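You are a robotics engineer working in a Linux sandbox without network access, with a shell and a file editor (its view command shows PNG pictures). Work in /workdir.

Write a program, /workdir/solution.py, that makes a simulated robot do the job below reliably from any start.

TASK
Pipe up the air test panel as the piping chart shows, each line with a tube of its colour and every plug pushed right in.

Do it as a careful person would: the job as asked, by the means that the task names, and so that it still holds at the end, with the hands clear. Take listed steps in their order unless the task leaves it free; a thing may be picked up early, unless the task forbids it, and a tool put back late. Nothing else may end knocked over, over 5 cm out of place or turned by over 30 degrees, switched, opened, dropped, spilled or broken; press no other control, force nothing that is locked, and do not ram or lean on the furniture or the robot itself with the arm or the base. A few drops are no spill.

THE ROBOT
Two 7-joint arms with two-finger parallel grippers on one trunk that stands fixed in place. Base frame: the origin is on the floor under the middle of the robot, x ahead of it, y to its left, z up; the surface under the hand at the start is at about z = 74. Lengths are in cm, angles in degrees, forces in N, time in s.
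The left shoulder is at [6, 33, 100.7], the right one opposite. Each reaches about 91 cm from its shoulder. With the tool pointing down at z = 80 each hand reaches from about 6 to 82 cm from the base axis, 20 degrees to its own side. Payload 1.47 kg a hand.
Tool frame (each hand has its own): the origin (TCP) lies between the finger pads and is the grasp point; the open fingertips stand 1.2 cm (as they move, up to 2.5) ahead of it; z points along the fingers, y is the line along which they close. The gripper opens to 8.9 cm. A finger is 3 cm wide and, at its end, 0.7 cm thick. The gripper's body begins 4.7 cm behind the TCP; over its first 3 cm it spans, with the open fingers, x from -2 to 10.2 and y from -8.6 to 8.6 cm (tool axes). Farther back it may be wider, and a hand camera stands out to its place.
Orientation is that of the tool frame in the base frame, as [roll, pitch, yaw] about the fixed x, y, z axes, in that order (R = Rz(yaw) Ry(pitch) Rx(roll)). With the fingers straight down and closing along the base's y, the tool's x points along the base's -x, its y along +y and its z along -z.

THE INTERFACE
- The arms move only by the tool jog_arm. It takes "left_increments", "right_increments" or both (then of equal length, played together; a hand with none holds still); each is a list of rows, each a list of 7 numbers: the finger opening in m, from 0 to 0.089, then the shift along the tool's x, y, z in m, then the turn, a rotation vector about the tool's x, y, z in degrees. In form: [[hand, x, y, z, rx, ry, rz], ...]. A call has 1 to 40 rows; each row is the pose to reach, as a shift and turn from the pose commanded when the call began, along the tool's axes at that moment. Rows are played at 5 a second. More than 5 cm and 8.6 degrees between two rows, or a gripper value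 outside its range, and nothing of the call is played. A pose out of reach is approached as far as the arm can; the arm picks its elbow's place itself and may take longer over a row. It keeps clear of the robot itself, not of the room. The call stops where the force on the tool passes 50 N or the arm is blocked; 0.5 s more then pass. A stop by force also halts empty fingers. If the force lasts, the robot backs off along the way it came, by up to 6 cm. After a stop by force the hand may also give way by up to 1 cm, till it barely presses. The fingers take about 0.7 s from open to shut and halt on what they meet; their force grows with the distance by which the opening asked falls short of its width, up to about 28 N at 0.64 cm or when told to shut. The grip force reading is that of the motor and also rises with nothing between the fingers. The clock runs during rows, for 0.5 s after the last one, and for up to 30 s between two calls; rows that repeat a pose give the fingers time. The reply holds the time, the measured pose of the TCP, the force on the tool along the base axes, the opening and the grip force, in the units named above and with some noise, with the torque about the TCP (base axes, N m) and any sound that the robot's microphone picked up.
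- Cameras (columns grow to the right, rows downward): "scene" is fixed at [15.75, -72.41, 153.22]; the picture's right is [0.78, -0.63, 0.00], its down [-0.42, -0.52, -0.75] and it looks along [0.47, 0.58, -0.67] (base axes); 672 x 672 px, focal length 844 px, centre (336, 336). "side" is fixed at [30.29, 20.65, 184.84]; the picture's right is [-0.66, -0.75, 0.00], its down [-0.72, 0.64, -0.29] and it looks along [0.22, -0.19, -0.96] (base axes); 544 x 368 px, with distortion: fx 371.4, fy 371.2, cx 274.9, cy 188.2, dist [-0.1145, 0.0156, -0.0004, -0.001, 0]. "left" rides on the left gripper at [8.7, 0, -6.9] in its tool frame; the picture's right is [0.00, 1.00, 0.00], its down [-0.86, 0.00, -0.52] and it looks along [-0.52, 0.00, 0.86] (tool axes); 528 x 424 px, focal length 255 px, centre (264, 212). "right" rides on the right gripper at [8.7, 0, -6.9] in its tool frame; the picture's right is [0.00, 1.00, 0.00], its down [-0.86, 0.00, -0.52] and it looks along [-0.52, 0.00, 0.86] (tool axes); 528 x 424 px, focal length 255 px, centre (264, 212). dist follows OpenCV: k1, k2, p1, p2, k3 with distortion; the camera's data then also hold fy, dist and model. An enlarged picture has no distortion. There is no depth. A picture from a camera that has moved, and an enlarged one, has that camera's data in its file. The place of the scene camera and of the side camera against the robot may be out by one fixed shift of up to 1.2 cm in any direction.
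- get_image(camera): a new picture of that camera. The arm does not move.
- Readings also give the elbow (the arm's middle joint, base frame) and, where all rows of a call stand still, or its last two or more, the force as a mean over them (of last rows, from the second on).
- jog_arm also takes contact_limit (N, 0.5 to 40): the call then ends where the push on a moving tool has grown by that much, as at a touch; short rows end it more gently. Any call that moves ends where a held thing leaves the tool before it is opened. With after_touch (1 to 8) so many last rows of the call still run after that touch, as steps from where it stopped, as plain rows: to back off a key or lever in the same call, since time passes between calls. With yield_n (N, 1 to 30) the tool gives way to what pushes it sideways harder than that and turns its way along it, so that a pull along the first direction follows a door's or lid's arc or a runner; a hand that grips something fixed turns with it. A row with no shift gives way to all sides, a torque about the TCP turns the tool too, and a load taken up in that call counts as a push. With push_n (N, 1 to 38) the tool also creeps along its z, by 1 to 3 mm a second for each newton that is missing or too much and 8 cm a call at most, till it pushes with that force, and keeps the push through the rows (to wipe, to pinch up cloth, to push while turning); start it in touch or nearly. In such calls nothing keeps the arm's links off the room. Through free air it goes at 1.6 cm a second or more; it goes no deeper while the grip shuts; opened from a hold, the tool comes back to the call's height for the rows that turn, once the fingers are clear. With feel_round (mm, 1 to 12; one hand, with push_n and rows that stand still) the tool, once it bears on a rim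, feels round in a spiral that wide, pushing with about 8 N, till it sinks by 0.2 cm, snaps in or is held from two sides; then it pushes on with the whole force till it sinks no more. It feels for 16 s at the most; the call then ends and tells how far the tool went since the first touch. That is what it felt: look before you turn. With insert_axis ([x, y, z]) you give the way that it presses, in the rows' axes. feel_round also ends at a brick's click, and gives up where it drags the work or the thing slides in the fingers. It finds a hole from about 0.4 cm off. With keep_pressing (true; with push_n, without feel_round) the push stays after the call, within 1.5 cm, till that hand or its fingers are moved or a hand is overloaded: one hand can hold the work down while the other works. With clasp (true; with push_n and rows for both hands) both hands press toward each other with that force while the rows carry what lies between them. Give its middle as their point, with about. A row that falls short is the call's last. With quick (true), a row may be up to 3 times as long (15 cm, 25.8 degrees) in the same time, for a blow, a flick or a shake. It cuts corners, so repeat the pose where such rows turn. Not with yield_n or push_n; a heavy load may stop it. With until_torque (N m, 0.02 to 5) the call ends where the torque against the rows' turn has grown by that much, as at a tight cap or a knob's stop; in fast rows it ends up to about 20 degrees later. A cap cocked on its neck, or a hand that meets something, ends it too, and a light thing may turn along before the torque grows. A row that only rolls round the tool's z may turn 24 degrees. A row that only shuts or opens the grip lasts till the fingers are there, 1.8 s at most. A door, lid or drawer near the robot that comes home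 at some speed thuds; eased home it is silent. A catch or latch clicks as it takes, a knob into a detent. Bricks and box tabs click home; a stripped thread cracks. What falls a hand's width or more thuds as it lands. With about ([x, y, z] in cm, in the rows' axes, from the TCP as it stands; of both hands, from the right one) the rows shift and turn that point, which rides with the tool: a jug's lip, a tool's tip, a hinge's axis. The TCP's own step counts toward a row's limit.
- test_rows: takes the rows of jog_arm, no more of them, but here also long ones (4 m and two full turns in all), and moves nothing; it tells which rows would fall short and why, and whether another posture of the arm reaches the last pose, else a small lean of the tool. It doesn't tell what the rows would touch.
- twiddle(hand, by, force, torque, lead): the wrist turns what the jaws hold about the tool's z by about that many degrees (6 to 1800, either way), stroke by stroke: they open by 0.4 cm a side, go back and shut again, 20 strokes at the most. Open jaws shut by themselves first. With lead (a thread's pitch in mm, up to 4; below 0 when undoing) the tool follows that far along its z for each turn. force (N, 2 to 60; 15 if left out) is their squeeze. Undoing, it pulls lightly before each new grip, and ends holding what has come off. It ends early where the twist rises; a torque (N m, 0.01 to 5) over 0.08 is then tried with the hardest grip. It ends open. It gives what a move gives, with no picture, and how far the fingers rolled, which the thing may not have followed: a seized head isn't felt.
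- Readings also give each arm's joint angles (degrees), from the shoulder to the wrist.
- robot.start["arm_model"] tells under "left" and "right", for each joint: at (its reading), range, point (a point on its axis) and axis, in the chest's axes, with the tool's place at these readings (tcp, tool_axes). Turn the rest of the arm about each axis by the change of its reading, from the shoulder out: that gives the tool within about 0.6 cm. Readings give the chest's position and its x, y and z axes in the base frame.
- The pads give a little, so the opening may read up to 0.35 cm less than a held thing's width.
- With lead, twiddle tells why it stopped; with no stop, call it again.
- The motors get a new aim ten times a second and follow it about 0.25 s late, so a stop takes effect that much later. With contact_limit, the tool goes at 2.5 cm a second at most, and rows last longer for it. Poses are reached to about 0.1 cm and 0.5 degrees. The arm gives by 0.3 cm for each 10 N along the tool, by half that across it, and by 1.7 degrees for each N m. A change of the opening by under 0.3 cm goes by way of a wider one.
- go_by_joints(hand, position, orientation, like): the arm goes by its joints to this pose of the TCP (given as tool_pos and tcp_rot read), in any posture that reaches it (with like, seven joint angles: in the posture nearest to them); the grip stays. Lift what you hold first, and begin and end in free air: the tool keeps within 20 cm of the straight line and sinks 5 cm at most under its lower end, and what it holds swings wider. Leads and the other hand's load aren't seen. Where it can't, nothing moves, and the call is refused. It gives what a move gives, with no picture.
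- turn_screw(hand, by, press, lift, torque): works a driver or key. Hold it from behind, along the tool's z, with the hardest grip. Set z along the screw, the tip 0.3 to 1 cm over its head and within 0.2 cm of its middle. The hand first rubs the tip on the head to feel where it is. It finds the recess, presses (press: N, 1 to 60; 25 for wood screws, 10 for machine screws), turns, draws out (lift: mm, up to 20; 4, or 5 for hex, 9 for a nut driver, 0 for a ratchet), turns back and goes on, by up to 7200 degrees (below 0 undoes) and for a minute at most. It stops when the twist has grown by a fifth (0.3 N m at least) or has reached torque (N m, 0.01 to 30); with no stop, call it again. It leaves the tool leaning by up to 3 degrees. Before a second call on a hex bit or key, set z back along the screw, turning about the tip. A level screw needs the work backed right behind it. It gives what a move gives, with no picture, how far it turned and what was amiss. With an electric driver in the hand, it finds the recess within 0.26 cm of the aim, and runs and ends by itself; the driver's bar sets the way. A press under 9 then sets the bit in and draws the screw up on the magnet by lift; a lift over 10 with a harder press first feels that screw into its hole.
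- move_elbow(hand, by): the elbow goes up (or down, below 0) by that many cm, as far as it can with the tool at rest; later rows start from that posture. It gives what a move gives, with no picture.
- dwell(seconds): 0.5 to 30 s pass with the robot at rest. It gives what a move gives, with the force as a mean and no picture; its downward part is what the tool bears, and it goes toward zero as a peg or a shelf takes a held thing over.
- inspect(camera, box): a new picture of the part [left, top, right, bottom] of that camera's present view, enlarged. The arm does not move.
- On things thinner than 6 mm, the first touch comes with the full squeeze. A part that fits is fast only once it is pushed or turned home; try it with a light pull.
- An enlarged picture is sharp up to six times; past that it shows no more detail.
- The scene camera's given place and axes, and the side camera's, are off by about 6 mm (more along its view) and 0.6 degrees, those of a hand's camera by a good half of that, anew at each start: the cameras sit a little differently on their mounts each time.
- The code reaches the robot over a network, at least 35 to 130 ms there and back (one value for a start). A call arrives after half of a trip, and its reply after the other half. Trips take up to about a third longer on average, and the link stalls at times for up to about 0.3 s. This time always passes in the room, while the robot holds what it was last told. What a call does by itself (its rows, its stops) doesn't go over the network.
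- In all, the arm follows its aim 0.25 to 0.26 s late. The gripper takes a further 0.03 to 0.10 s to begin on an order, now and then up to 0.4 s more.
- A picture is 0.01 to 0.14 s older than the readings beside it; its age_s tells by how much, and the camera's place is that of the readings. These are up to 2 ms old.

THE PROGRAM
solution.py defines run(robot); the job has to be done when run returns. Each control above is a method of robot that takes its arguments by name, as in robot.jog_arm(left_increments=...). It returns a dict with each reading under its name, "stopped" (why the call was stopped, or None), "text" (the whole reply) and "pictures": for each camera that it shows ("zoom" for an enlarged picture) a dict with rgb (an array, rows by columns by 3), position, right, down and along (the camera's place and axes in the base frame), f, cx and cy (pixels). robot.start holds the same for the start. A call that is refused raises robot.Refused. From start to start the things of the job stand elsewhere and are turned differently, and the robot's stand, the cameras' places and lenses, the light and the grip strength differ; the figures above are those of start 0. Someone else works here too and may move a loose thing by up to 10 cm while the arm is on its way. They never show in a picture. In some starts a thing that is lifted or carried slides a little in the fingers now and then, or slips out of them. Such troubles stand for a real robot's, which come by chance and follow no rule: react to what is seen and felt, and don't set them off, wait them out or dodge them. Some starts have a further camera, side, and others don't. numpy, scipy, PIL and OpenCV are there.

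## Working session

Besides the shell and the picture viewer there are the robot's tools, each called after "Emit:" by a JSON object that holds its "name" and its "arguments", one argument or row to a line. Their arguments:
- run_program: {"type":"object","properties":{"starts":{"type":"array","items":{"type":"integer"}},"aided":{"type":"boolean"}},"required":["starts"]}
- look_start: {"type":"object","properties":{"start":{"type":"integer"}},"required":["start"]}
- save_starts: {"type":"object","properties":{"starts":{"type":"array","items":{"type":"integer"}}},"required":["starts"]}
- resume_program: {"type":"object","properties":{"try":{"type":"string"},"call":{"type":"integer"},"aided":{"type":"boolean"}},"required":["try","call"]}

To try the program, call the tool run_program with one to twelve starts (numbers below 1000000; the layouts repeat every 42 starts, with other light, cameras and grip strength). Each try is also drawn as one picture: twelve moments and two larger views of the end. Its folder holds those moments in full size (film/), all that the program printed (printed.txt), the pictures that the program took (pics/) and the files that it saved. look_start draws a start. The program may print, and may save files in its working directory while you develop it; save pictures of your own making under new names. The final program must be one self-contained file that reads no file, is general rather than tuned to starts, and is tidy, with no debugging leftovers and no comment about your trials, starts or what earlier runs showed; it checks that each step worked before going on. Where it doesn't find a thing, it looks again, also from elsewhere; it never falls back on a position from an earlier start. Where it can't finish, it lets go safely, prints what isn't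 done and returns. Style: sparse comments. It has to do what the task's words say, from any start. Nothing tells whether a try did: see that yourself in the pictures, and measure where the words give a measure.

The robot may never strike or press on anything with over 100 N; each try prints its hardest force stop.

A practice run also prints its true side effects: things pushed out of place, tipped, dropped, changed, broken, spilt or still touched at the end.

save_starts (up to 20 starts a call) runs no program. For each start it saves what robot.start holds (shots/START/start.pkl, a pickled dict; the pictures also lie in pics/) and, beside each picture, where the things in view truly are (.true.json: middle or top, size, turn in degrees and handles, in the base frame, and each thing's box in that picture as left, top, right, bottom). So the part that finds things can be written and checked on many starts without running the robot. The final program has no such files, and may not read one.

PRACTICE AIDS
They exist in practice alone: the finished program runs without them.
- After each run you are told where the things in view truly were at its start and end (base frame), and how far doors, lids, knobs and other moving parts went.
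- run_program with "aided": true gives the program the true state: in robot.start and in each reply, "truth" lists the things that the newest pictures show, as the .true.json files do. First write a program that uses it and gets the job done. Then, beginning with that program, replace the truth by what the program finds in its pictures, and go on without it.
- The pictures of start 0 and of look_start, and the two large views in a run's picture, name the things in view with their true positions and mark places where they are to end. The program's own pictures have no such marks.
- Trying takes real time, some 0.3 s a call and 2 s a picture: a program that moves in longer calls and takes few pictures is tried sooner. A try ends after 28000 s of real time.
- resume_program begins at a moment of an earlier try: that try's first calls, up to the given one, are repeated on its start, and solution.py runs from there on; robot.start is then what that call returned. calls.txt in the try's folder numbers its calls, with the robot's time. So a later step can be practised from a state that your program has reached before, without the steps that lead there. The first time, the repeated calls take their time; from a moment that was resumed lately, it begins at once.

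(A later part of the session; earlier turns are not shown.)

```bash
cd /workdir && head -c 29000 src/e_job.py
```

```text
# ---------------------------------------------------------------- handling

class Setback(Exception):
    """A step did not work; it can be tried again after a new look."""


def take(grip):
    """Comes down beside any tubes overhead, pushes them aside, and closes on the part."""
    hand, hover = grip.hand, grip.pos + grip.HOVER * UP
    above = vec(*(hover + grip.entry)[:2], max(TABLE_Z + 11, hover[2] + 3))
    if norm(turn_of(hand.rot.T @ grip.rot)) > 60 or norm(hand.pos - above) > 25:
        hand.travel(above + 5 * UP, grip.rot)
    if norm(grip.entry) or (norm(grip.overhead[:, :2]) < 4).sum() > 3:
        hand.move(above, grip.rot, opening=0.3)
        if hand.follow([(hover + grip.entry, grip.rot), (hover, grip.rot)], step=1.0, contact_limit=14):
            hand.move(opening=grip.opening)
    else:
        hand.follow([(above, grip.rot), (hover + 0.5 * UP, grip.rot)], opening=grip.opening)
    miss = (grip.pos - hand.pos) * vec(1, 1, 0)
    if hand.stopped or norm(miss) > 0.7:
        raise Setback("the hand did not reach the plug")
    hand.move(grip.pos + miss / 2, grip.rot, step=0.3, contact_limit=7)
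    log('   down', hand.pos - grip.pos, hand.force)  #DBG
    if hand.stopped:
        hand.move(hand.pos + 0.05 * UP)
    high = hand.pos[2] - grip.pos[2]
    if high > (0.25 if grip.part == "tube" else 0.45):
        raise Setback("a finger landed on something")
    hand.move(opening=0.25 if grip.part == "tube" else 0.0, hold=1, free=False)
    log('   gap', hand.gap)  #DBG
    check_hold(grip)
    if high > 0.25 and hand.gap < 2 * grip.radius - 0.1:
        raise Setback("the grip is too shallow")


def check_hold(grip):
    if not -0.3 < grip.hand.gap - 2 * grip.radius < 0.2:
        raise Setback("the fingers do not hold the " + grip.part)


def release(hand, guard=6):
    """Lets go and lifts the hand clear. The fingers stay narrow until they are above all tubes."""
    hand.move(opening=max(2.6, hand.gap), hold=1)
    hand.rebase()
    care = dict(step=1.5, **({"contact_limit": guard} if guard else {}))
    for height, opening in ((TABLE_Z + 11, hand.opening), (TABLE_Z + 19, WIDE_OPEN)):
        for _ in range(4):
            if hand.move(vec(*hand.pos[:2], max(hand.pos[2], height)), opening=opening, **care):
                break
            log('   HOOKED', hand.force)  #DBG
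            hand.move(hand.pos + 3 * unit(hand.force), **care)


def lead(grip, poses, limit=8):
    """Carries what is held through these poses, and stops where its tube catches."""
    arrived = grip.hand.follow(poses, step=1.0, contact_limit=limit)
    check_hold(grip)
    return arrived


def way_out(grip, lift=Grip.HOVER):
    hover = grip.pos + lift * UP
    return [(hover, grip.rot), (hover + grip.entry, grip.rot)]


def shift(grip):
    """Draws the plug, low over the table, to where it can be taken."""
    pos, rot = grip.target
    log('   shift to', pos, grip.spot)  #DBG
    lead(grip, way_out(grip, 1.2) + [(pos + 1.2 * UP, rot)], limit=6)
    grip.hand.picture()  #DBG
    grip.hand.move(vec(*grip.hand.aim_pos[:2], pos[2]), step=0.4, contact_limit=5)
    release(grip.hand)


class Insertion:
    """Works a held plug into a port by feel."""

    SEARCH = ((0, 0), (0, 0.3), (0, -0.3), (0, 0.6), (0, -0.6), (0.25, 0), (-0.25, 0), (0, 0.9), (0, -0.9))

    def __init__(self, panel, grip, plug, port):
        self.panel, self.grip, self.hand, self.mouth = panel, grip, grip.hand, panel.port(port)
        self.tip = (plug.point(TIP) - self.hand.pos) @ self.hand.rot * vec(1, 0, 1)
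        self.rot = attitude(panel.yaw, grip.tilt)

    def pose(self, along, back, height):
        """The tool pose that puts the plug's tip here."""
        return self.panel.before(along, back, height) - self.rot @ self.tip, self.rot

    def offset(self):
        """The tip from the port's mouth: inward, left and up."""
        return (self.hand.pos + self.hand.rot @ self.tip - self.mouth) @ self.panel.axes

    def nudge(self, step):
        """Moves the aim a little, and returns the push on the plug."""
        hand = self.hand
        hand.move(hand.aim_pos + self.panel.axes @ step, step=0.3, hold=2, free=False)
        log('   nudge', self.offset(), hand.force, hand.gap, hand.heard[-8:])  #DBG
        check_hold(self.grip)
        return -hand.force @ self.panel.inward

    def steer(self, depth, aside, gain):
        return self.nudge((vec(depth, *aside) - self.offset()) * vec(1, gain, gain))

    def slide(self, by):
        """A step along the port that gives way to sideways force."""
        return self.nudge(vec(by, *(self.hand.force @ self.panel.axes)[1:] / 60))

    def enter(self, aside):
        slack = self.steer(-0.35, aside, 1.0)
        for _ in range(3):
            if norm(self.offset()[1:] - aside) > 0.1 or self.offset()[0] > -0.1:
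                slack = self.steer(-0.35, aside, 0.6)
        push = self.steer(0.3, aside, 0.4) - slack
        for _ in range(4):
            if push < 6.5 and self.offset()[0] < 0.65:
                push = self.steer(self.offset()[0] + 0.35, aside, 0.4) - slack
        return self.offset()[0] > 0.55

    def push_home(self):
        """Pushes till the plug snaps in, and tries it with a light pull."""
        snaps = self.hand.heard.count("snap")
        for _ in range(9):
            push = self.slide(0.45)
            if push > (12 if self.hand.heard.count("snap") > snaps else 24):
                break
        depth = self.offset()[0]
        for _ in range(5):
            if push > -3.5 and depth - self.offset()[0] < 0.4:
                push = self.slide(-max((push + 5) / 22, 0.15))
        snapped = self.hand.heard.count("snap") > snaps
        log('   PUSHED snap', snapped, 'depth', round(depth, 2), 'pull', round(push, 1), self.offset())  #DBG
        if depth - self.offset()[0] > 0.4 or not (snapped or push <= -3.5):
            return False
        self.slide(max(-push, 0) / 20)
        return True

    def succeeds(self):
        entries = (aside for aside in self.SEARCH if self.enter(aside))
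        return any(self.push_home() for _ in islice(entries, 2))


# ---------------------------------------------------------------- the job

class Piping:
    SURVEYS = ((0, 0), (-7, 5), (12, 0), (5, -5), (-7, -4), (12, 7))

    def __init__(self, robot):
        self.hands = [Hand(robot, "left"), Hand(robot, "right")]
        self.panel, self.lines = None, []
        self.failed, self.ghosts = [], []
        self.tries, self.pushes = Counter(), Counter()
        self.pops, self.doubtful = 0, False

    def work(self):
        self.panel = locate_panel(self.hands)
        self.lines = [Line(self.panel, *entry) for entry in CHART]
        pickle.dump((self.panel.origin, self.panel.yaw, [h.mount for h in self.hands]), open('panel.pkl', 'wb'))  #DBG
        fruitless = 0
        for _ in range(70):
            if self.hands[0].reply['clock'] > CAP or self.hands[1].reply['clock'] > CAP: raise Stuck('cap')  #DBG
            pops = sum(hand.heard.count("pop") for hand in self.hands)
            if self.doubtful or pops > self.pops or all(line.done for line in self.lines):
                if not self.check_ports():
                    continue
                self.pops, self.doubtful = pops, False
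                if all(line.done for line in self.lines):
                    return
            plan = self.survey(fruitless)
            choice = self.choose(plan, 0.6 if fruitless < 2 else 0.4)
            fruitless = 0 if choice and self.attempt(plan, *choice) else fruitless + 1
            if fruitless > 14:
                break
        raise Stuck("the plugs that are left could not be found or taken")

    # ------------------------------------------------------------ looking

    def survey(self, variant=0):
        """Looks over the table from above with both hands, from elsewhere for each variant."""
        outward, back = self.SURVEYS[variant % len(self.SURVEYS)]
        for hand in sorted(self.hands, key=lambda hand: hand.sign * hand.pos[1]):
            along = 39.5 - hand.sign * (22.5 + outward)
            pose = hand.camera_pose(self.panel.before(along, 15.5 + back, 47), attitude(self.panel.yaw, 14 + back / 2))
            if norm(hand.pos - pose[0]) > 1:
                hand.travel(*pose)
            if hand.opening < WIDE_OPEN:
                hand.move(opening=WIDE_OPEN)
        sight = Sight([hand.picture(CLEAR_BOX) for hand in self.hands], self.panel)
        log('SURVEY', [v.n for v in sight.views], [p for l in self.lines for p in l.filled])  #DBG
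        return Plan(sight, self.lines)

    def make_way(self, hand, *points):
        other = self.hands[hand.sign > 0]
        aside = vec(32, 36 * other.sign, 108)
        if min(hand.sign * (point[1] - other.pos[1]) for point in points) < 36 and norm(other.pos - aside) > 1:
            other.travel(aside, attitude())

    def viewpoints(self, hands, point):
        """A hand and its poses for two slanting views of a point and one from straight above."""
        above = vec(*point[:2], self.panel.table + 23)
        for hand, turn, ahead in product(hands, (0, 30, -30, 60, -60, 90, -90), (-4, 4)):
            yaw = self.panel.yaw + turn
            poses = [hand.camera_pose(above + heading_axes(yaw) @ vec(x, y, 0), attitude(yaw, TILT - 2.5 * x))
                     for x, y in ((ahead, 6 * hand.sign), (ahead, -6 * hand.sign), (0, 0))]
            if all(hand.reaches(*pose) for pose in poses):
                return hand, poses
        raise Setback("no camera can get above the plug")

    def look_closely(self, plan, hand, point):
        hand, poses = self.viewpoints([hand, self.hands[hand.sign > 0]], point)
        self.make_way(hand, point)
        if norm(turn_of(hand.rot.T @ poses[0][1])) > 50 or norm(hand.pos - poses[0][0]) > 38:
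            hand.travel(poses[0][0] + 3 * UP, poses[0][1])
        views = []
        for pose, pan in zip(poses, (66 * hand.sign, -66 * hand.sign, 0)):
            hand.move(*pose, opening=WIDE_OPEN, step=4.5, hold=1)
            views.insert(0, hand.picture(CLEAR_BOX + [pan, 0, pan, 0]))
        log('CLOSE', [v.n for v in views], point)  #DBG
        close = Sight(views, self.panel)
        plan.add_look(close, point)
        return close

    def check_ports(self):
        """Looks at everything that was plugged in; False if a plug had to be pushed home again."""
        for first, last in ((0, 20), (28, 42), (46, 63), (70, 81)):
            group = [(line, port) for line in self.lines for port in line.filled if first <= PORTS[port] <= last]
            if not group:
                continue
            hand, views = self.hands[first > 42], []
            self.make_way(hand, self.panel.before(first, 0, 0), self.panel.before(last, 0, 0))
            for side, go in ((-1, hand.travel), (1, hand.move)):
                place = self.panel.before((first + last) / 2 + 4.5 * side, 2, 27)
                go(*hand.camera_pose(place, attitude(self.panel.yaw)))
                views.append(hand.picture(CLEAR_BOX - side * vec(52, 0, 52, 0)))
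            sight = Sight(views, self.panel)
            for line, port in group:
                out = sight.standing_out(line.seated(port))
                if out is None:
                    log('EMPTY', port)  #DBG
                    line.filled.remove(port)
                elif out > (0.22 if self.pushes[port] else 0.14):
                    self.push_again(Plan(sight, []), hand, line, port, out)
                    return False
        return True

    # ------------------------------------------------------------ choosing

    def moves(self, sight, colour, least):
        """The moves of one colour that agree with the chart and with what is plugged in."""
        lines = [line for line in self.lines if line.colour == colour and not line.done]
        begun = next((line for line in lines if line.filled), None)
        count = sum(2 - len(line.filled) for line in lines)
        if not lines:
            return []

        def credit(plug):
            doubts = sum(ghost.colour == colour and norm(ghost.middle - plug.middle) < 1.2 for ghost in self.ghosts)
            return plug.likeness + 0.2 * bool(plug.mate) - 0.25 * doubts

        loose = sorted(sight.plugs(colour), key=credit, reverse=True)[:count + 1]
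        sight.pair_up(loose + ([begun.seated(begun.filled[0])] if begun else []))
        loose = [plug for plug in sorted(loose, key=credit, reverse=True)[:count] if credit(plug) > least]
        single = [plug for plug in loose if plug.mate not in loose]
        if begun:
            ends = [plug for plug in loose if plug.mate and plug.mate.port]
            if not ends and len(loose) == count and len(single) == 1 and not single[0].mate:
                ends = single
            return [Move(plug, begun, port) for plug in ends for port in begun.ports if port not in begun.filled]
        for plug in single:
            plug.mate = None
        if len(loose) == count and len(single) == 2:
            single[0].mate, single[1].mate = single[::-1]
        moves = []
        for plug in loose:
            mine, others = ([self.panel.local(p.middle)[0] for p in loose if (p in (plug, plug.mate)) == own]
                            for own in (True, False))
            line = lines[0 if np.mean(mine) < np.mean(others if others and plug.mate else 38) else -1]
            ports = [line.ports[int(plug.is_right_end())]] if plug.mate else line.ports
            moves += [Move(plug, line, port) for port in ports]
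        return moves

    def forecast(self, plan, moves):
        """A function that tells how much trouble a first end makes now and for the lines after it."""
        starts = [move for move in moves if move.first]
        loose = {move.line: move.plug for move in starts}
        fresh = frozenset(loose)

        @lru_cache(None)
        def hindrance(move, line, piped):
            plug = move.plug
            if piped:
                room = 3.5 + 2 * ramp(self.panel.local(plug.middle)[1], 9, 5)
                return (4 * ramp(distance(line.arch, plug.middle), room, 0.8)
                        + 8 * ramp(distance(line.arch, move.landings()).min(1), 4.5, 1))
            if line is move.line or line not in loose:
                return vec(0, 0.2, 0.6) / len(CHART)
            other = loose[line]
            tube = np.r_[other.tube, [end.point(1) for end in (other, other.mate) if end]]
            burden = plan.burden(plug, line.colour) if distance(tube, plug.tube).min() < 1 else 0
            return 0.6 * min(burden, 6) + 2.5 * ramp(distance(tube, move.landings()).min(1), 3.5, 1)

        @lru_cache(None)
        def trouble(move, waiting=fresh):
            costs = sum(hindrance(move, line, bool(line.filled) or line in fresh - waiting) for line in self.lines)
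            if waiting == fresh:
                move.lay = costs.argmin()
                move.costs = costs  #DBG
            rest = waiting - {move.line}
            return costs.min() + min((trouble(other, rest) for other in starts if other.line in rest), default=0)

        return trouble

    def is_pinned(self, plan, move):
        """Whether the tube lies crossed with this end below, so that the other would ride up on it."""
        plug, line = move.plug, move.line
        if not (move.first and plug.crosses_mate()):
            line.lower_end = None
        elif not line.lower_end:
            with suppress(Setback):
                close = self.look_closely(plan, self.hands[int(plug.middle[1] < 0)], plug.point(-3))
                ends = [Plug(end.colour, end.pose) for end in (plug, plug.mate)]
                for end, mate in zip(ends, ends[::-1]):
                    close.locate(end, plan.sight.view_of(end.middle).place)
                    end.mate = mate
                under = ends[0].lies_under_mate(plan.clouds[plug.colour])
                line.lower_end = next(port for port in line.ports if (port == move.port) == under)
                log('   lower end', line.lower_end, ends)  #DBG
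        return line.lower_end == move.port

    def choose(self, plan, least):
        """The move to make next and the hand for it, or None."""
        moves = [move for colour in COLOURS for move in self.moves(plan.sight, colour, least)]
        moves = [move for move in moves if not self.is_pinned(plan, move)]
        trouble = self.forecast(plan, moves)
        best = min((trouble(move) for move in moves if move.first), default=0)
        options = []
        for move in moves:
            grip = direct_grip(plan, self.hands, move, self.failed)
            cost = min(grip.cost if grip else 6, 6) + 6 * ramp(move.plug.likeness, 0.75, 0.4)
            cost += 4 * max(self.tries[move.port] - 1, 0)
            cost += trouble(move) - best + 4 * (not move.plug.mate) if move.first else -16
            options.append((cost, move, grip.hand if grip else self.hands[int(move.plug.middle[1] < 0)]))
            move.note = (round(cost, 1), move.plug, move.port, (round(trouble(move), 1), move.costs) if move.first else 0, grip)  #DBG
        for o in sorted(options, key=lambda o: o[0])[:5]: log('   option', *o[1].note)  #DBG
        return min(options, key=lambda option: option[0])[1:] if options else None

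    # ------------------------------------------------------------ acting

    def attempt(self, plan, move, hand):
        """Plugs the plug in, or lays it where it can be taken; False if neither came about."""
        log('HANDLE', hand.reply['clock'], move.plug, move.port, hand.side, 'tries', self.tries[move.port])  #DBG
        grip = None
        self.tries[move.port] += 1
        try:
            grip = self.find_grip(plan, move, hand)
            self.make_way(grip.hand, grip.point, grip.target[0] if grip.target else self.panel.port(move.port))
            take(grip)
            if grip.target:
                move.line.rests.append(grip.rest)
                move.line.lower_end = None
                shift(grip)
            else:
                self.plug_in(move, grip)
            return True
        except Setback:
            log('SETBACK', traceback.format_exc().splitlines()[-1])  #DBG
            if grip:
                grip.hand.picture()  #DBG
                self.failed.append(grip.point)
                self.put_back(plan, move, grip)
            return False

    def find_grip(self, plan, move, hand):
        plug = move.plug
        seen = Plug(plug.colour, plug.pose)
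        self.look_closely(plan, hand, plug.middle).locate(plug, plan.sight.view_of(plug.middle).place)
        log('   fitted', plug, truth_near(plan.sight.view_of(seen.middle), plug.point(0.6)))  #DBG
        if plug.likeness < 0.5:
            self.ghosts.append(seen)
            raise Setback("the plug is not where it was seen")
        grip = direct_grip(plan, self.hands, move, self.failed)
        log('   direct', grip)  #DBG
        if not grip or grip.cost > 2.5 + 1.5 * self.tries[move.port]:
            other = shifting_grip(plan, self.hands, move, self.failed, 1)
            if other and not plan.looked_at(other.point):
                self.look_closely(plan, other.hand, other.point)
                other = shifting_grip(plan, self.hands, move, self.failed, np.inf)
            grip = other if other and (not grip or other.cost < grip.cost + 8) else grip
            log('   other', other)  #DBG
        log('   grip', grip)  #DBG
        if not grip:
            raise Setback("the plug cannot be gripped")
        return grip

    def plug_in(self, move, grip):
        hand, along = grip.hand, PORTS[move.port]
        insertion = Insertion(self.panel, grip, move.plug, move.port)
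        top = insertion.pose(along, 0, HANG_HEIGHT if move.first else CARRY_HEIGHT)[0][2]
        lifted = hand.within_reach(vec(*(grip.pos + grip.entry)[:2], top), grip.rot)
        if not lead(grip, way_out(grip) + [lifted]):
            raise Setback("the tube caught as it was lifted")
        if move.first:
            self.lay_tube(move, hand, insertion)
        if not lead(grip, [insertion.pose(along, 2, CARRY_HEIGHT), insertion.pose(along, 1.2, PORT_HEIGHT)]):
            raise Setback("the tube caught on the way")
        held(grip.hand, 'ready', insertion.tip)  #DBG
        move.line.filled.append(move.port)
        self.doubtful = True
        if not insertion.succeeds():
            raise Setback("the plug did not go in")
        log('   PLUGGED', move.port)  #DBG
        self.doubtful = False
        release(hand, guard=None)

    def lay_tube(self, move, hand, insertion):
        """Lowers the hanging tube so that its free end comes to lie in the open, on top of the rest."""
        log('   LAY', move.lay, self.panel.local(move.landings()[move.lay, 1])[:2], move.plug.mate and round(move.side * (move.plug.mate.middle - move.plug.middle) @ move.plug.axes[:, 1], 1))  #DBG
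        high, low = (hand.within_reach(insertion.pose(PORTS[move.port] - move.side * aside, back, height)[0],
                                       euler("z", move.side * turn) @ insertion.rot)
                     for (aside, back, turn), height in zip(move.LAYS[move.lay][:2], (HANG_HEIGHT, 12)))
        self.make_way(hand, high[0], low[0])
        halfway = hand.within_reach((hand.pos + high[0]) / 2, insertion.rot)
        if not (hand.follow([halfway, high], step=2.5, hold=3) and hand.move(*low, step=1.5)):
            raise Setback("the hand was stopped on the way")

    def push_again(self, plan, hand, line, port, out):
        log('RESEAT', port, out)  #DBG
        self.pushes[port] += 1
        if self.pushes[port] > 3:
            line.filled.remove(port)
            raise Stuck(f"the plug in {port} does not stay in")
        plug = line.seated(port)
        plug.place(np.r_[plug.point(-out), plug.pose[3:]])
        grip = Grip(plan, hand, "sleeve", -0.3, plug.point(-0.3), plug.yaw, TILT)
        with suppress(Setback):
            take(grip)
            Insertion(self.panel, grip, plug, port).push_home()
        if hand.gap < 0.3:
            line.filled.remove(port)
        release(hand)

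    def put_back(self, plan, move, grip):
        """Lays down whatever the fingers still hold, and lifts the hand clear."""
        hand = grip.hand
        if hand.opening < 0.3 < hand.gap and hand.pos[2] > grip.pos[2] + 1:
            way, grip.target = [], (grip.pos + grip.entry + 0.3 * UP, grip.rot)
            if norm((hand.pos - grip.target[0])[:2]) > 3 and hand.pos[2] > self.panel.table + PORT_HEIGHT + 1:
                Rests(plan, move).aim(grip, hand.pos)
                drawn = hand.pos - self.panel.inward * max(0, 6 - self.panel.local(hand.pos)[1])
                height = max(hand.pos[2], self.panel.table + CARRY_HEIGHT + 2)
                way = [(drawn, hand.aim_rot), (vec(*drawn[:2], height), hand.aim_rot),
                       (vec(*grip.target[0][:2], height), grip.target[1])]
            hand.follow(way + [grip.target], step=1.0, contact_limit=8)
        release(hand)

    def withdraw(self):
        """Lets go, and takes both hands up and away from the panel."""
        for hand in sorted(self.hands, key=lambda hand: hand.pos[2]):
            if hand.pos[2] < TABLE_Z + 16:
                release(hand)
            if self.panel:
                with suppress(Stuck):
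                    hand.travel(vec(36, 28 * hand.sign, 108), attitude())


CAP = 1400  #DBG
def truth_near(view, point):  #DBG
    near = [t for t in view.truth or [] if t['name'].endswith('plug') and norm(vec(*t['centre']) - point) < 2.5]  #DBG
    return [(t['name'], t['centre'], t['yaw'], t.get('tilt')) for t in sorted(near, key=lambda t: norm(vec(*t['centre']) - point))[:1]]  #DBG
def held(hand, tag, tip):  #DBG
    v = hand.picture([176, 175, 352, 316])  #DBG
    log('   HELD', tag, v.n, 'tip', hand.pos + hand.rot @ tip, truth_near(v, hand.pos + hand.rot @ vec(0.8, 0, 2.6)))  #DBG
def run(robot):
    LOG.extend([open('log.txt', 'w'), open('views.pkl', 'wb')])  #DBG
    job = Piping(robot)
    try:
        job.work()
    except (Stuck, robot.Refused) as reason:
        print("Stopped:", reason)
    finally:
        if job.panel: job.survey()  #DBG
        job.withdraw()
    filled = [port for line in job.lines for port in line.filled]
    missing = [f"{colour} tube into {port}" for colour, *ports in CHART for port in ports if port not in filled]
    print("Not done: " + ", ".join(missing) if missing else "All seven lines are piped.")
```

```bash
cd /workdir && cat src/c_sight.py
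```

```text
# ---------------------------------------------------------------- tubes and plugs

def colour_maps(view, panel):
    """How much each pixel looks like each tube colour, judged against the bare table round it."""
    size = view.rgb.shape[1::-1]
    rgb = cv2.GaussianBlur(view.rgb.astype(np.float32), (0, 0), 0.7) + 6
    small = np.log(cv2.resize(rgb, None, fx=0.25, fy=0.25, interpolation=cv2.INTER_AREA))
    spots = view.on_level(4 * mesh(range(small.shape[0]), range(small.shape[1]))[..., ::-1] + 2, panel.table)
    on_table = panel.on_table(spots)
    if not on_table.any():
        return np.zeros(rgb.shape[:2] + (len(MATERIALS),), np.float32)
    shades = small[on_table]
    usual = np.median(shades[shades.mean(1) > np.percentile(shades.mean(1), 70) - 0.6], 0)
    scale = view.f / (view.place[2] - panel.table)
    table = usual
    for darker, lighter in ((0.5, 0.3), (0.25, 0.2), (0.15, 0.12)):
        off = small - table
        bare = (on_table & (np.ptp(off, axis=-1) < 0.09) & (off.mean(-1) > -darker)
                & (off.mean(-1) < lighter)).astype(np.float32)
        table = ((cv2.GaussianBlur(small * bare[..., None], (0, 0), 0.6 * scale) + 0.003 * usual)
                 / (cv2.GaussianBlur(bare, (0, 0), 0.6 * scale)[..., None] + 0.003))
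    r, g, b = np.moveaxis(rgb / np.exp(cv2.resize(table, size)), -1, 0)
    blue = ramp(b - r, 0.3, 0.6) * ramp(b / r, 1.4, 1.8)
    redder = r * b / g ** 2
    red = ramp(r - g, 0.25, 0.55) * ramp(redder, 1.05, 1.35)
    yellow = ramp((r + g) / 2 - b, 0.18, 0.42) * ramp(g - b, 0.06, 0.15) * ramp(redder, 1.35, 1.05)
    plain = 1 - np.maximum(blue, np.maximum(red, yellow))
    white = ramp(b * b / r, 1.25, 1.65) * ramp(r, 0.8, 1.0) * plain
    # Unlike a shadow, black plastic has none of the table's tint.
    untinted = ramp(g - 6 * np.clip(b - g, -1, 0.15 * g), 0.65, 0.3) * ramp(b - r, 0.3, 0.2)
    black = ramp(g, 0.95, 0.45) * untinted
    black = np.minimum(cv2.morphologyEx(black, cv2.MORPH_CLOSE, disc(0.3 * scale)), untinted)
    plain *= cv2.resize(on_table.astype(np.float32), size)
    black, metal = (cv2.morphologyEx(image * plain, cv2.MORPH_OPEN, disc(0.16 * scale))
                    for image in (black, untinted))
    return np.stack([black, white, blue, red, yellow, metal], -1).astype(np.float32)


class Plug:
    """pose holds the middle of the sleeve, and the yaw and pitch of the way the plug points."""

    def __init__(self, colour, pose, likeness=1.0, port=None):
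        self.colour, self.likeness, self.port = colour, likeness, port
        self.mate = self.tube = None
        self.place(pose)

    def place(self, pose):
        self.pose = pose
        self.middle, self.yaw, self.pitch = pose[:3], wrap(pose[3]), pose[4]
        self.axes = heading_axes(self.yaw, self.pitch)

    def point(self, ahead):
        return self.middle + ahead * self.axes[:, 0]

    def is_right_end(self, ahead=-LEG):
        """Whether this end's leg is the right one of the two, by default at the tube's bend."""
        across = self.mate.point(ahead) - self.point(ahead)
        return across @ (self.axes[:, 1] + self.mate.axes[:, 1]) > 0

    def crosses_mate(self):
        return bool(self.mate) and self.is_right_end() != self.is_right_end(REAR)

    def lies_under_mate(self, cloud):
        """Tells by the heights of the tube's points which of two crossed legs is the lower one."""
        legs = []
        for end in (self, self.mate):
            x, y, _ = ((cloud - end.middle) @ heading_axes(end.yaw)).T
            legs.append((abs(y) < 0.4) & (x < REAR - 0.3) & (x > -10))
        own, other = (cloud[leg & ~(legs[0] & legs[1]), 2] for leg in legs)
        rise = own.mean() - other.mean() if len(own) and len(other) else 0
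        return rise < 0.02 * (self.pitch - self.mate.pitch)

    def overlaps(self, other):
        ahead, aside, _ = (other.middle - self.middle) @ self.axes
        return abs(ahead) < 1.8 and abs(aside) < 1.0

    def __repr__(self):  #DBG
        return f'<{self.colour} {self.port or self.middle} y{self.yaw:.1f} p{self.pitch:.1f} L{self.likeness:.2f}>'  #DBG


def plug_frames(view, poses):
    """For each pose, rows: along the plug, across it as the view shows it, and toward the camera."""
    axis = direction(poses[:, 3], poses[:, 4])
    across = unit(np.cross(axis, poses[:, :3] - view.place))
    return np.stack([axis, across, np.cross(axis, across)], 1)


def plug_pixels(view, poses, spots):
    """For each pose, the pixels that show these (ahead, across) spots on and beside the plug."""
    ahead, aside = spots.reshape(-1, 2).T
    radius = np.interp(ahead, [REAR - 0.4, REAR - 0.1, SLEEVE + 0.4, SLEEVE + 0.7],
                       [TUBE_R, SLEEVE_R, SLEEVE_R, STEM_R])
    local = np.stack([ahead, aside, np.sqrt(np.maximum(radius ** 2 - aside ** 2, 0))], -1)
    return view.project(poses[:, None, :3] + local @ plug_frames(view, poses)).reshape((-1,) + spots.shape)


def plug_likeness(view, colour, poses):
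    """About 1 where a plug lies in plain view, and 0.5 or less where there is none."""
    own = view.maps[colour]

    def seen(image, ahead, across):
        return sample(image, plug_pixels(view, poses, mesh(ahead, across)))

    def share(image, ahead, across):
        return seen(image, ahead, across).mean((1, 2))

    along = np.linspace(0.2 - SLEEVE, SLEEVE - 0.2, 6)
    allowed = np.maximum(own, 0.6 * view.covers[colour])
    tube = seen(allowed, [-2.2, -2.7, -3.3, -3.9], [-0.2, 0, 0.2]).max(2).mean(1)
    return (share(allowed, along, [-0.5, -0.3, 0, 0.3, 0.5])
            - 0.4 * share(own, along, [-0.95, 0.95])
            - 0.2 * share(own, [1.7, 2.1], [-0.6, 0.6])
            - 0.15 * share(own, [-1.5], [-0.45, 0, 0.45])
            - 0.15 * share(own, [-2.0, -2.4], [-0.6, 0.6])
            - 0.15 * share(own, [3.3, 3.7], [-0.15, 0.15])
            - (0.1 if colour == "white" else 0.4) * share(own, [1.8, 2.2, 2.6], [-0.2, 0, 0.2])
            - 0.3 * (1 - tube))


def fit_lying(view, plug):
    """Fits the sleeve's outline in one view, taking the plug to lie flat on the table."""
    spots = mesh(np.arange(-1.65, 1.7, 0.1), np.arange(-1.05, 1.1, 0.1)).reshape(-1, 2)
    inside = np.minimum(SLEEVE - abs(spots[:, 0]), SLEEVE_R - abs(spots[:, 1]))
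    weights = inside * np.exp(-(inside / 0.22) ** 2)
    weights /= np.where(weights > 0, weights[weights > 0].sum(), -weights[weights < 0].sum())
    image = np.maximum(view.maps[plug.colour], 0.4 * view.covers[plug.colour])
    pose = climb(lambda poses: sample(image, plug_pixels(view, poses, spots)) @ weights,
                 plug.pose, np.diag([0.15, 0.15, 0, 4, 0])[[0, 1, 3]])
    return Plug(plug.colour, pose, plug_likeness(view, plug.colour, pose[None])[0])


def plug_edges():
    """Rows: a point on an edge, the way across that edge, and the way that an end face there looks."""
    edges = []
    for first, last, radius in ((0.2 - SLEEVE, SLEEVE - 0.2, SLEEVE_R), (SLEEVE + 0.35, TIP - 0.2, STEM_R)):
        for ahead, side in product(np.arange(first, last + 0.01, 0.2), (-1, 1)):
            edges.append((ahead, side * radius, 0.03 * radius, 0, 1, 0))
    for ahead, radius, facing, angles in (
            (REAR, COLLAR_R, -1, (-55, -40, 40, 55)), (-SLEEVE, COLLAR_R, 0, range(-45, 46, 15)),
            (SLEEVE, SLEEVE_R - 0.07, 1, (-60, -50, -40, 40, 50, 60)), (SLEEVE, STEM_R, 0, range(-40, 41, 20)),
            (TIP, STEM_R - 0.07, 1, range(-40, 41, 20))):
        edges += [(ahead, radius * np.sin(a), radius * np.cos(a), 1, 0, facing) for a in np.radians(angles)]
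    return np.array(edges)


def edge_score(view, near, width):
    """A function that tells for plug poses how sharply their edges show in this view."""
    image = cv2.GaussianBlur(np.log(view.rgb.astype(np.float32) + 40), (0, 0), 0.7 * width * view.f / view.depth(near))
    edges = plug_edges()

    def score(poses):
        frames = plug_frames(view, poses)
        camera_ahead = ((view.place - poses[:, :3]) * frames[:, 0]).sum(-1)
        local = np.repeat(edges[None, :, :3], len(poses), 0)
        local[..., 2] *= np.where((camera_ahead[:, None] - edges[:, 0]) * edges[:, 5] > 0, -1, 1)
        points, across = poses[:, None, :3] + local @ frames, width * edges[:, 3:5] @ frames[:, :2]
        step = norm(sample(image, view.project(points + across)) - sample(image, view.project(points - across)))
        return (step / (step + 0.25)).mean(1)

    return score


def lowest_point(poses):
    slope = np.sin(np.radians(poses[..., 4]))
    return poses[..., 2] + np.minimum(-SLEEVE * abs(slope) - SLEEVE_R, TIP * slope - STEM_R)


class Sight:
    """What some views show of the table in front of the panel."""

    def __init__(self, views, panel):
        self.views, self.panel = views, panel
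        for view in views:
            maps = colour_maps(view, panel)
            view.maps = {name: maps[..., k].copy() for k, name in enumerate(MATERIALS)}
            view.covers = {colour: np.max([view.maps[other] for other in COLOURS[2:] if other != colour], 0)
                           for colour in COLOURS}
            view.maps["any"] = maps.max(-1)

    def best_view(self, points, near=None):
        """For each point, the number of the view that shows it from most nearly above it (or near), or -1."""
        near = points if near is None else near
        away = np.array([np.where(view.shows(points, 2), norm((near - view.place)[..., :2]), np.inf)
                         for view in self.views])
        return np.where(np.isfinite(away.min(0)), away.argmin(0), -1)

    def view_of(self, point):
        return self.views[self.best_view(point)]

    def share(self, name, points, unseen=0.0, near=None):
        best, out = self.best_view(points, near), np.full(points.shape[:-1], unseen, np.float32)
        for k, view in enumerate(self.views):
            if (best == k).any():
                out[best == k] = sample(view.maps[name], view.project(points[best == k]))
        return out

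    def pass_over(self, points, radius, views):
        """From now on takes what runs through these points for mere cover."""
        for view in views:
            mask = np.zeros_like(view.maps["any"])
            width = 2 * radius * view.f / view.depth(points[0])
            cv2.polylines(mask, [view.project(points).astype(np.int32)], False, 1, int(width) + 2)
            for name in MATERIALS:
                view.maps[name] *= 1 - mask
            for colour in COLOURS:
                view.covers[colour] = np.maximum(view.covers[colour], mask)

    def plugs(self, colour):
        """What looks like a loose plug of this colour, likeliest first."""
        panel = self.panel
        grid = panel.before(*mesh(np.arange(-19, 100, 0.2), np.arange(-1, TABLE_DEPTH + 2, 0.2)).T, SLEEVE_R)
        core = cv2.filter2D(self.share(colour, grid), -1, disc(3) / disc(3).sum())
        tried = mesh([-0.35, 0, 0.35], [-0.35, 0, 0.35], [0], np.arange(0, 360, 12), [0]).reshape(-1, 5)
        guesses = []
        while core.max() > 0.35 and len(guesses) < 110:
            row, column = np.unravel_index(core.argmax(), core.shape)
            cv2.circle(core, (int(column), int(row)), 4, 0, -1)
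            poses = np.r_[grid[row, column], 0, 0] + tried
            likeness = plug_likeness(self.view_of(grid[row, column]), colour, poses)
            guesses.append(Plug(colour, poses[likeness.argmax()], likeness.max()))
        found, kept = [], []
        for guess in sorted(guesses, key=lambda plug: -plug.likeness)[:20]:
            if guess.likeness > 0.3 and not any(guess.overlaps(plug) and plug.likeness > 0.75 for plug in found):
                found.append(fit_lying(self.view_of(guess.middle), guess))
        for plug in sorted(found, key=lambda plug: -plug.likeness):
            if plug.likeness > 0.35 and not any(plug.overlaps(other) for other in kept):
                kept.append(plug)
        return kept

    def trace(self, plug, others, height=TUBE_R):
        """Follows the plug's tube: its likeliest course, and a (cost, points) to each other plug."""
        def tube_end(end):
            view = self.views[self.best_view(end.point(REAR), plug.middle)]
            return view.on_level(view.project(end.point(REAR - 0.2)), self.panel.table + height)

        step, bends = 0.7, vec(0, -5, 5, -12, 12, -20, 20, -30, 30, -45, 45)
        ends = [tube_end(other) for other in others]
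        paths, yaws, costs = tube_end(plug)[None, None], vec(plug.yaw + 180), vec(0)
        routes, course = [(np.inf, None)] * len(others), None
        for length in np.arange(step, TUBE_LENGTH * 1.25, step):
            parents = np.repeat(np.arange(len(yaws)), len(bends))
            ease = np.interp(abs(length - TUBE_LENGTH / 2), (5, 9), (60, 30))
            costs = (costs[:, None] + (bends / ease) ** 2).ravel()
            yaws = (yaws[:, None] + bends).ravel()
            points = paths[parents, -1] + step * direction(yaws)
            hidden = np.maximum(self.share("any", points, near=plug.middle), self.panel.local(points)[1] > TABLE_DEPTH)
            costs += ramp(self.share(plug.colour, points, near=plug.middle), 0.8, 0.1) * (1 - 0.7 * hidden)
            order = np.argsort(costs)
            cells = np.round(np.c_[points[order, :2] / 0.25, yaws[order] / 8]) @ vec(1e6, 1e3, 1)
            keep = order[np.sort(np.unique(cells, return_index=True)[1])][:200]
            paths = np.concatenate([paths[parents[keep]], points[keep, None]], 1)
            doubled = (norm(paths[:, :-3] - paths[:, -1:]) < 0.6).any(1)
            yaws, costs = yaws[keep], costs[keep] + 0.6 * doubled
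            if length < TUBE_LENGTH:
                course = paths[0]
            for k, (other, end) in enumerate(zip(others, ends)):
                total = (costs + (norm(paths[:, -1] - end) / 0.8) ** 2 + (wrap(yaws - other.yaw) / 40) ** 2
                         + ((length - TUBE_LENGTH) / 4) ** 2)
                if total.min() < routes[k][0]:
                    routes[k] = total.min(), paths[total.argmin()]
        return course, routes

    def pair_up(self, plugs):
        """Tells each plug its tube and, where the tube can be followed all the way, its mate."""
        links = []
        for plug in plugs:
            others = [other for other in plugs if other is not plug]
            plug.tube, routes = self.trace(plug, others)
            links += [(cost - 10 * (plug.likeness + other.likeness), plug, other, path)
                      for other, (cost, path) in zip(others, routes) if cost < 15]
            log('   links', plug, [round(float(r[0]), 1) for r in routes])  #DBG
        for _, plug, other, path in sorted(links, key=lambda link: link[0]):
            if not plug.mate and not other.mate:
                plug.mate, plug.tube = other, path
                other.mate, other.tube = plug, path[::-1]

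    def locate(self, plug, eye):
        """Measures in these close views a plug that lies somewhere on the line of sight from eye."""
        table = self.panel.table

        def sunk(poses):
            return np.maximum(table - 0.25 - lowest_point(poses), 0)

        def likeness(poses):
            each = np.sort([plug_likeness(view, plug.colour, poses) for view in self.views], 0)
            return vec(0.2, 0.35, 0.45) @ each - sunk(poses)

        ray = (eye - plug.middle) / (eye - plug.middle)[2]
        tried = mesh([-0.3, 0, 0.3], [-0.3, 0, 0.3], np.arange(0, 6.1, 0.4), [-12, 0, 12, 168, 180, 192],
                     [-36, -18, 0, 18]).reshape(-1, 5)
        tried[:, :2] += np.outer(tried[:, 2], ray[:2])
        pose = climb(likeness, plug.pose + tried[likeness(plug.pose + tried).argmax()],
                     np.diag([0.15, 0.15, 0.3, 5, 8]))
        steps = np.diag([0.08, 0.08, 0.2, 2, 5])
        tried = pose + mesh([0], [0], range(-3, 4), [0], range(-4, 5)).reshape(-1, 5) @ steps
        for fineness in (1, 0.5):
            scores = [edge_score(view, pose[:3], 0.09 * fineness) for view in self.views]

            def sharpness(poses):
                return sum(score(poses) for score in scores) - sunk(poses)

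            pose = climb(sharpness, tried[sharpness(tried).argmax()], steps * fineness)
            tried = pose[None]
        plug.likeness = likeness(tried)[0]
        pose[4] *= abs(pose[4]) > 4
        if lowest_point(pose) < table + 0.2:
            pose[2] += table - lowest_point(pose)
        plug.place(pose)

    def standing_out(self, plug):
        """How far a plug that should be seated stands out of its port, or None if it is not there."""
        outs = np.arange(-0.2, 1.7, 0.04)
        poses = plug.pose - np.outer(outs, [*plug.axes[:, 0], 0, 0])
        spots = mesh(np.arange(0.2 - SLEEVE, 0.9, 0.2), [-0.45, 0, 0.45])
        filled = np.min([sample(view.maps[plug.colour], plug_pixels(view, poses, spots)).mean((1, 2))
                         for view in self.views], 0)
        sharpness = np.mean([edge_score(view, plug.middle, 0.06)(poses) for view in self.views], 0)
        best = (sharpness + 0.2 * filled).argmax()
        log('   SEAT', plug.port, plug.colour, round(outs[best], 2), round(filled[best], 2), round(sharpness[best], 2), [v.n for v in self.views])  #DBG
        return outs[best] if filled[best] > 0.4 else None

    def clouds(self):
        """By material, points on what the first view shows, at the heights where the others agree."""
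        top, *others = self.views
        pixels = mesh(*(np.arange(2, size, 4) for size in top.rgb.shape[:2]))[..., ::-1]
        heights = np.r_[np.arange(0.3, 2, 0.2), np.arange(2.2, 8.5, 0.3)]
        points = np.array([top.on_level(pixels, self.panel.table + height) for height in heights])
        spots = [view.project(points) for view in others]
        clouds = {}
        for name in MATERIALS:
            own = sample(top.maps[name], pixels)
            agreed = own * sum(sample(view.maps[name], at, 0.5) for view, at in zip(others, spots))
            best = (gaussian_filter(agreed, (0.7, 2.5, 2.5)) - 0.2 * ramp(heights, 1, 3)[:, None, None]).argmax(0)
            clouds[name] = np.take_along_axis(points, best[None, ..., None], 0)[0][own > 0.5]
        return clouds
```

```bash
cd /workdir && cat w/su.py && ./py w/su.py 'runs/019*'; cat w/tv.py; cat w/op.py; nproc; uptime
```

```text
# compact summary: su.py RUNGLOB [-v]
from d import *
SH=lambda p:p.split()[-1]
def ops(r):
    out=[];sv=None
    for line in open(r+'/log.txt'):
        if line.startswith('SURVEY'): sv=line; out.append(dict(sv=line,L=[]))
        elif out: out[-1]['L'].append(line)
    return out
def get(o,k): return [l for l in o['L'] if l.lstrip().startswith(k)]
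if __name__=='__main__':
  for r in sorted(glob.glob(sys.argv[1]),key=lambda r:int(r.split('start')[1].split('_')[0])):
    s=[]
    for i,o in enumerate(ops(r)):
        h=get(o,'HANDLE'); txt=''.join(o['L'])
        if not h: t=f'{i}:-'
        else:
            t=f'{i}:'+SH(re.search(r'> (.*) (left|right) tries',h[0])[1])
            g=get(o,'grip')
            if g and 'None' not in g[0]:
                if 'shift' in g[0]: t+='~'+g[0].split()[1][1:3]
                if 'entry[0. 0.]' not in g[0]: t+='^'
            if get(o,'SETBACK'): t+='!'+'_'.join(get(o,'SETBACK')[0].split()[-2:])
            if get(o,'LAY'): t+=get(o,'LAY')[0].split()[1]
            n=len(get(o,'nudge'))
            if n>13: t+=f'(n{n})'
            if 'snap False' in txt: t+='(nosnap)'
        for w in ('pop','thud','refused','RESEAT','EMPTY','HOOKED','lower end','passed its'):
            if w in txt: t+='['+w+']'
        s.append(t)
    clock=re.findall(r'\n    \. (\S+)',open(r+'/log.txt').read())[-1]
    pr=open(r+'/printed.txt').read()
    print(r.split('start')[1],clock,'OK' if 'All seven' in pr else 'FAIL '+pr[:40].replace('\n',' '),' '.join(s))
0 950.3 OK 0:D1[lower end] 1:SHUT 2:DOWN2 3:B 4:IN^2 5:OUT 6:C~tu 7:C2 8:OPEN 9:CUP0 10:VAC 11:AIR2(nosnap) 12:E 13:A2 14:UP(n22)[RESEAT] 15:-
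1 1237.3 OK 0:E1 1:AIR 2:DOWN0 3:B 4:VAC2 5:CUP 6:IN!was_lifted 7:OUT0 8:IN 9:UP^!was_lifted 10:UP0(n14) 11:A^ 12:SHUT~tu 13:SHUT~tu!on_something 14:SHUT~tu!on_something 15:C~tu 16:OPEN0 17:C 18:SHUT~tu 19:SHUT0 20:D~tu 21:D~tu 22:D 23:-
8 1237.8 OK 0:OPEN0[lower end] 1:C 2:E0 3:AIR^ 4:OUT1 5:IN 6:SHUT^!was_lifted 7:CUP0 8:VAC 9:DOWN!was_lifted 10:SHUT^0 11:D 12:DOWN!was_lifted 13:B!was_lifted 14:DOWN!was_lifted 15:UP~tu 16:UP~st[lower end] 17:B0[lower end] 18:DOWN^ 19:UP~st 20:UP2[lower end] 21:- 22:- 23:A!was_seen 24:A^ 25:-
17 1025.9 OK 0:IN2 1:OUT 2:DOWN2 3:B 4:UP^0 5:A 6:E0 7:AIR 8:CUP2 9:VAC[lower end] 10:SHUT~tu 11:SHUT~st[lower end] 12:SHUT2[lower end] 13:D 14:OPEN~tu 15:OPEN0 16:C~tu 17:C^ 18:-
38 1463.3 FAIL Stopped: cap Not done: blue tube into VA 0:OUT0[lower end] 1:IN 2:DOWN0 3:B^ 4:UP^!go_in0(n29)(nosnap)[RESEAT][EMPTY] 5:UP0 6:A 7:OPEN~tu 8:VAC0[lower end] 9:CUP 10:OPEN~tu 11:OPEN~tu[lower end] 12:C~st[lower end] 13:OPEN2[lower end] 14:C^ 15:D~tu 16:D~st[lower end] 17:D~st[lower end] 18:E~st[lower end] 19:E2 20:AIR 21:D~tu 22:D!on_something[lower end] 23:D~st 24:SHUT0 25:-
41 1081.6 OK 0:OUT2(nosnap) 1:IN 2:DOWN0 3:B 4:C0 5:OPEN~sl 6:OPEN 7:E0 8:AIR^!too_shallow 9:AIR^ 10:CUP^0 11:VAC 12:UP~tu 13:UP0 14:A(n14) 15:SHUT~tu 16:SHUT0 17:D(n19)[RESEAT] 18:-
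# top views of surveys: tv.py RUNNO start:i,j,k ...  (env W=width around the handled plug)
from su import *
ims=[];lab=[]; W=float(os.environ.get('W',48))
for a in sys.argv[2:]:
    st,ks=a.split(':'); r=f'runs/{sys.argv[1]}_start{st}'; O=ops(r); p=panel(r); c=40
    for k in (range(len(O)) if ks=='' else eval('['+ks+']')):
        o=O[k]; V=views(r,nums(o['sv'])); sg=S.Sight.__new__(S.Sight); sg.views=V; sg.panel=p
        h=get(o,'HANDLE'); f=lambda s:np.array(s.replace(',',' ').split(),float)
        if h: q=pplug(h[0]); c=round(p.local(q.middle)[0]/22-.8)*22+18
        lo=np.clip(c-W/2,-8,88-W); im,px=topview(sg,.18,along=(lo,lo+W),back=(-2,36))
        if h: cv2.circle(im,px(q.middle),9,(255,0,255),1)
        g=get(o,'grip'); m=g and re.search(r'\[([^\]]*)\] y',g[0])
        if m: cv2.circle(im,px(f(m[1])),4,(0,255,0),2)
        t=get(o,'shift to')
        if t:
            m=re.search(r'array\(\[([^\]]*)\]\), ([^,]*),',t[0]); s=f(m[1]); d=S.direction(float(m[2])); cv2.arrowedLine(im,px(s-1.7*d),px(s+2.9*d),(0,255,0),1,tipLength=.3)
        ims.append(im); lab.append(f'{st}:{k}')
mont(ims,int(288//W),'/tmp/a.png',1,lab)
from su import *
for a in sys.argv[2:]:
    st,ks=a.split(':'); O=ops(f'runs/{sys.argv[1]}_start{st}')
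    for k in eval('['+ks+']'):
        print('==',st,k); on=False
        for l in O[k]['L']:
            if l.startswith('   grip'): on=True
            if l.lstrip().startswith(('links','arch','option')) and not os.environ.get('O'): continue
            if l.startswith('    .'):
                if not (on or os.environ.get('ALL')) or os.environ.get('Q'): continue
                m=re.match(r'\s+\. (\S+) (\w) \[([^\]]*)\] \[([^\]]*)\] F \[([^\]]*)\] gap (\S+) el \S+ (\[[^\]]*\])(.*)',l); f=lambda s,n=1:' '.join('%g'%round(float(x),n) for x in s.replace(',','').split())
                l=f' . {m[1]} {m[2]} {f(m[3])} | {f(m[4],0)} | F {f(m[5],0)} g{m[6]} {m[7] if os.environ.get("J") else ""} {m[8][8:90]}'
            print(re.sub(r' +',' ',l.rstrip())[:200])
2
 18:35:03 up  5:09,  0 users,  load average: 0.01, 0.04, 0.07
```

```bash
cd /workdir && ./py w/tv.py 019 38:7,8,10,11,12,13,15,16,17,18,19,21,22,23,24 8:15,16,19,20 17:10,11,12 1:12,13
```

```text
(no output)
```

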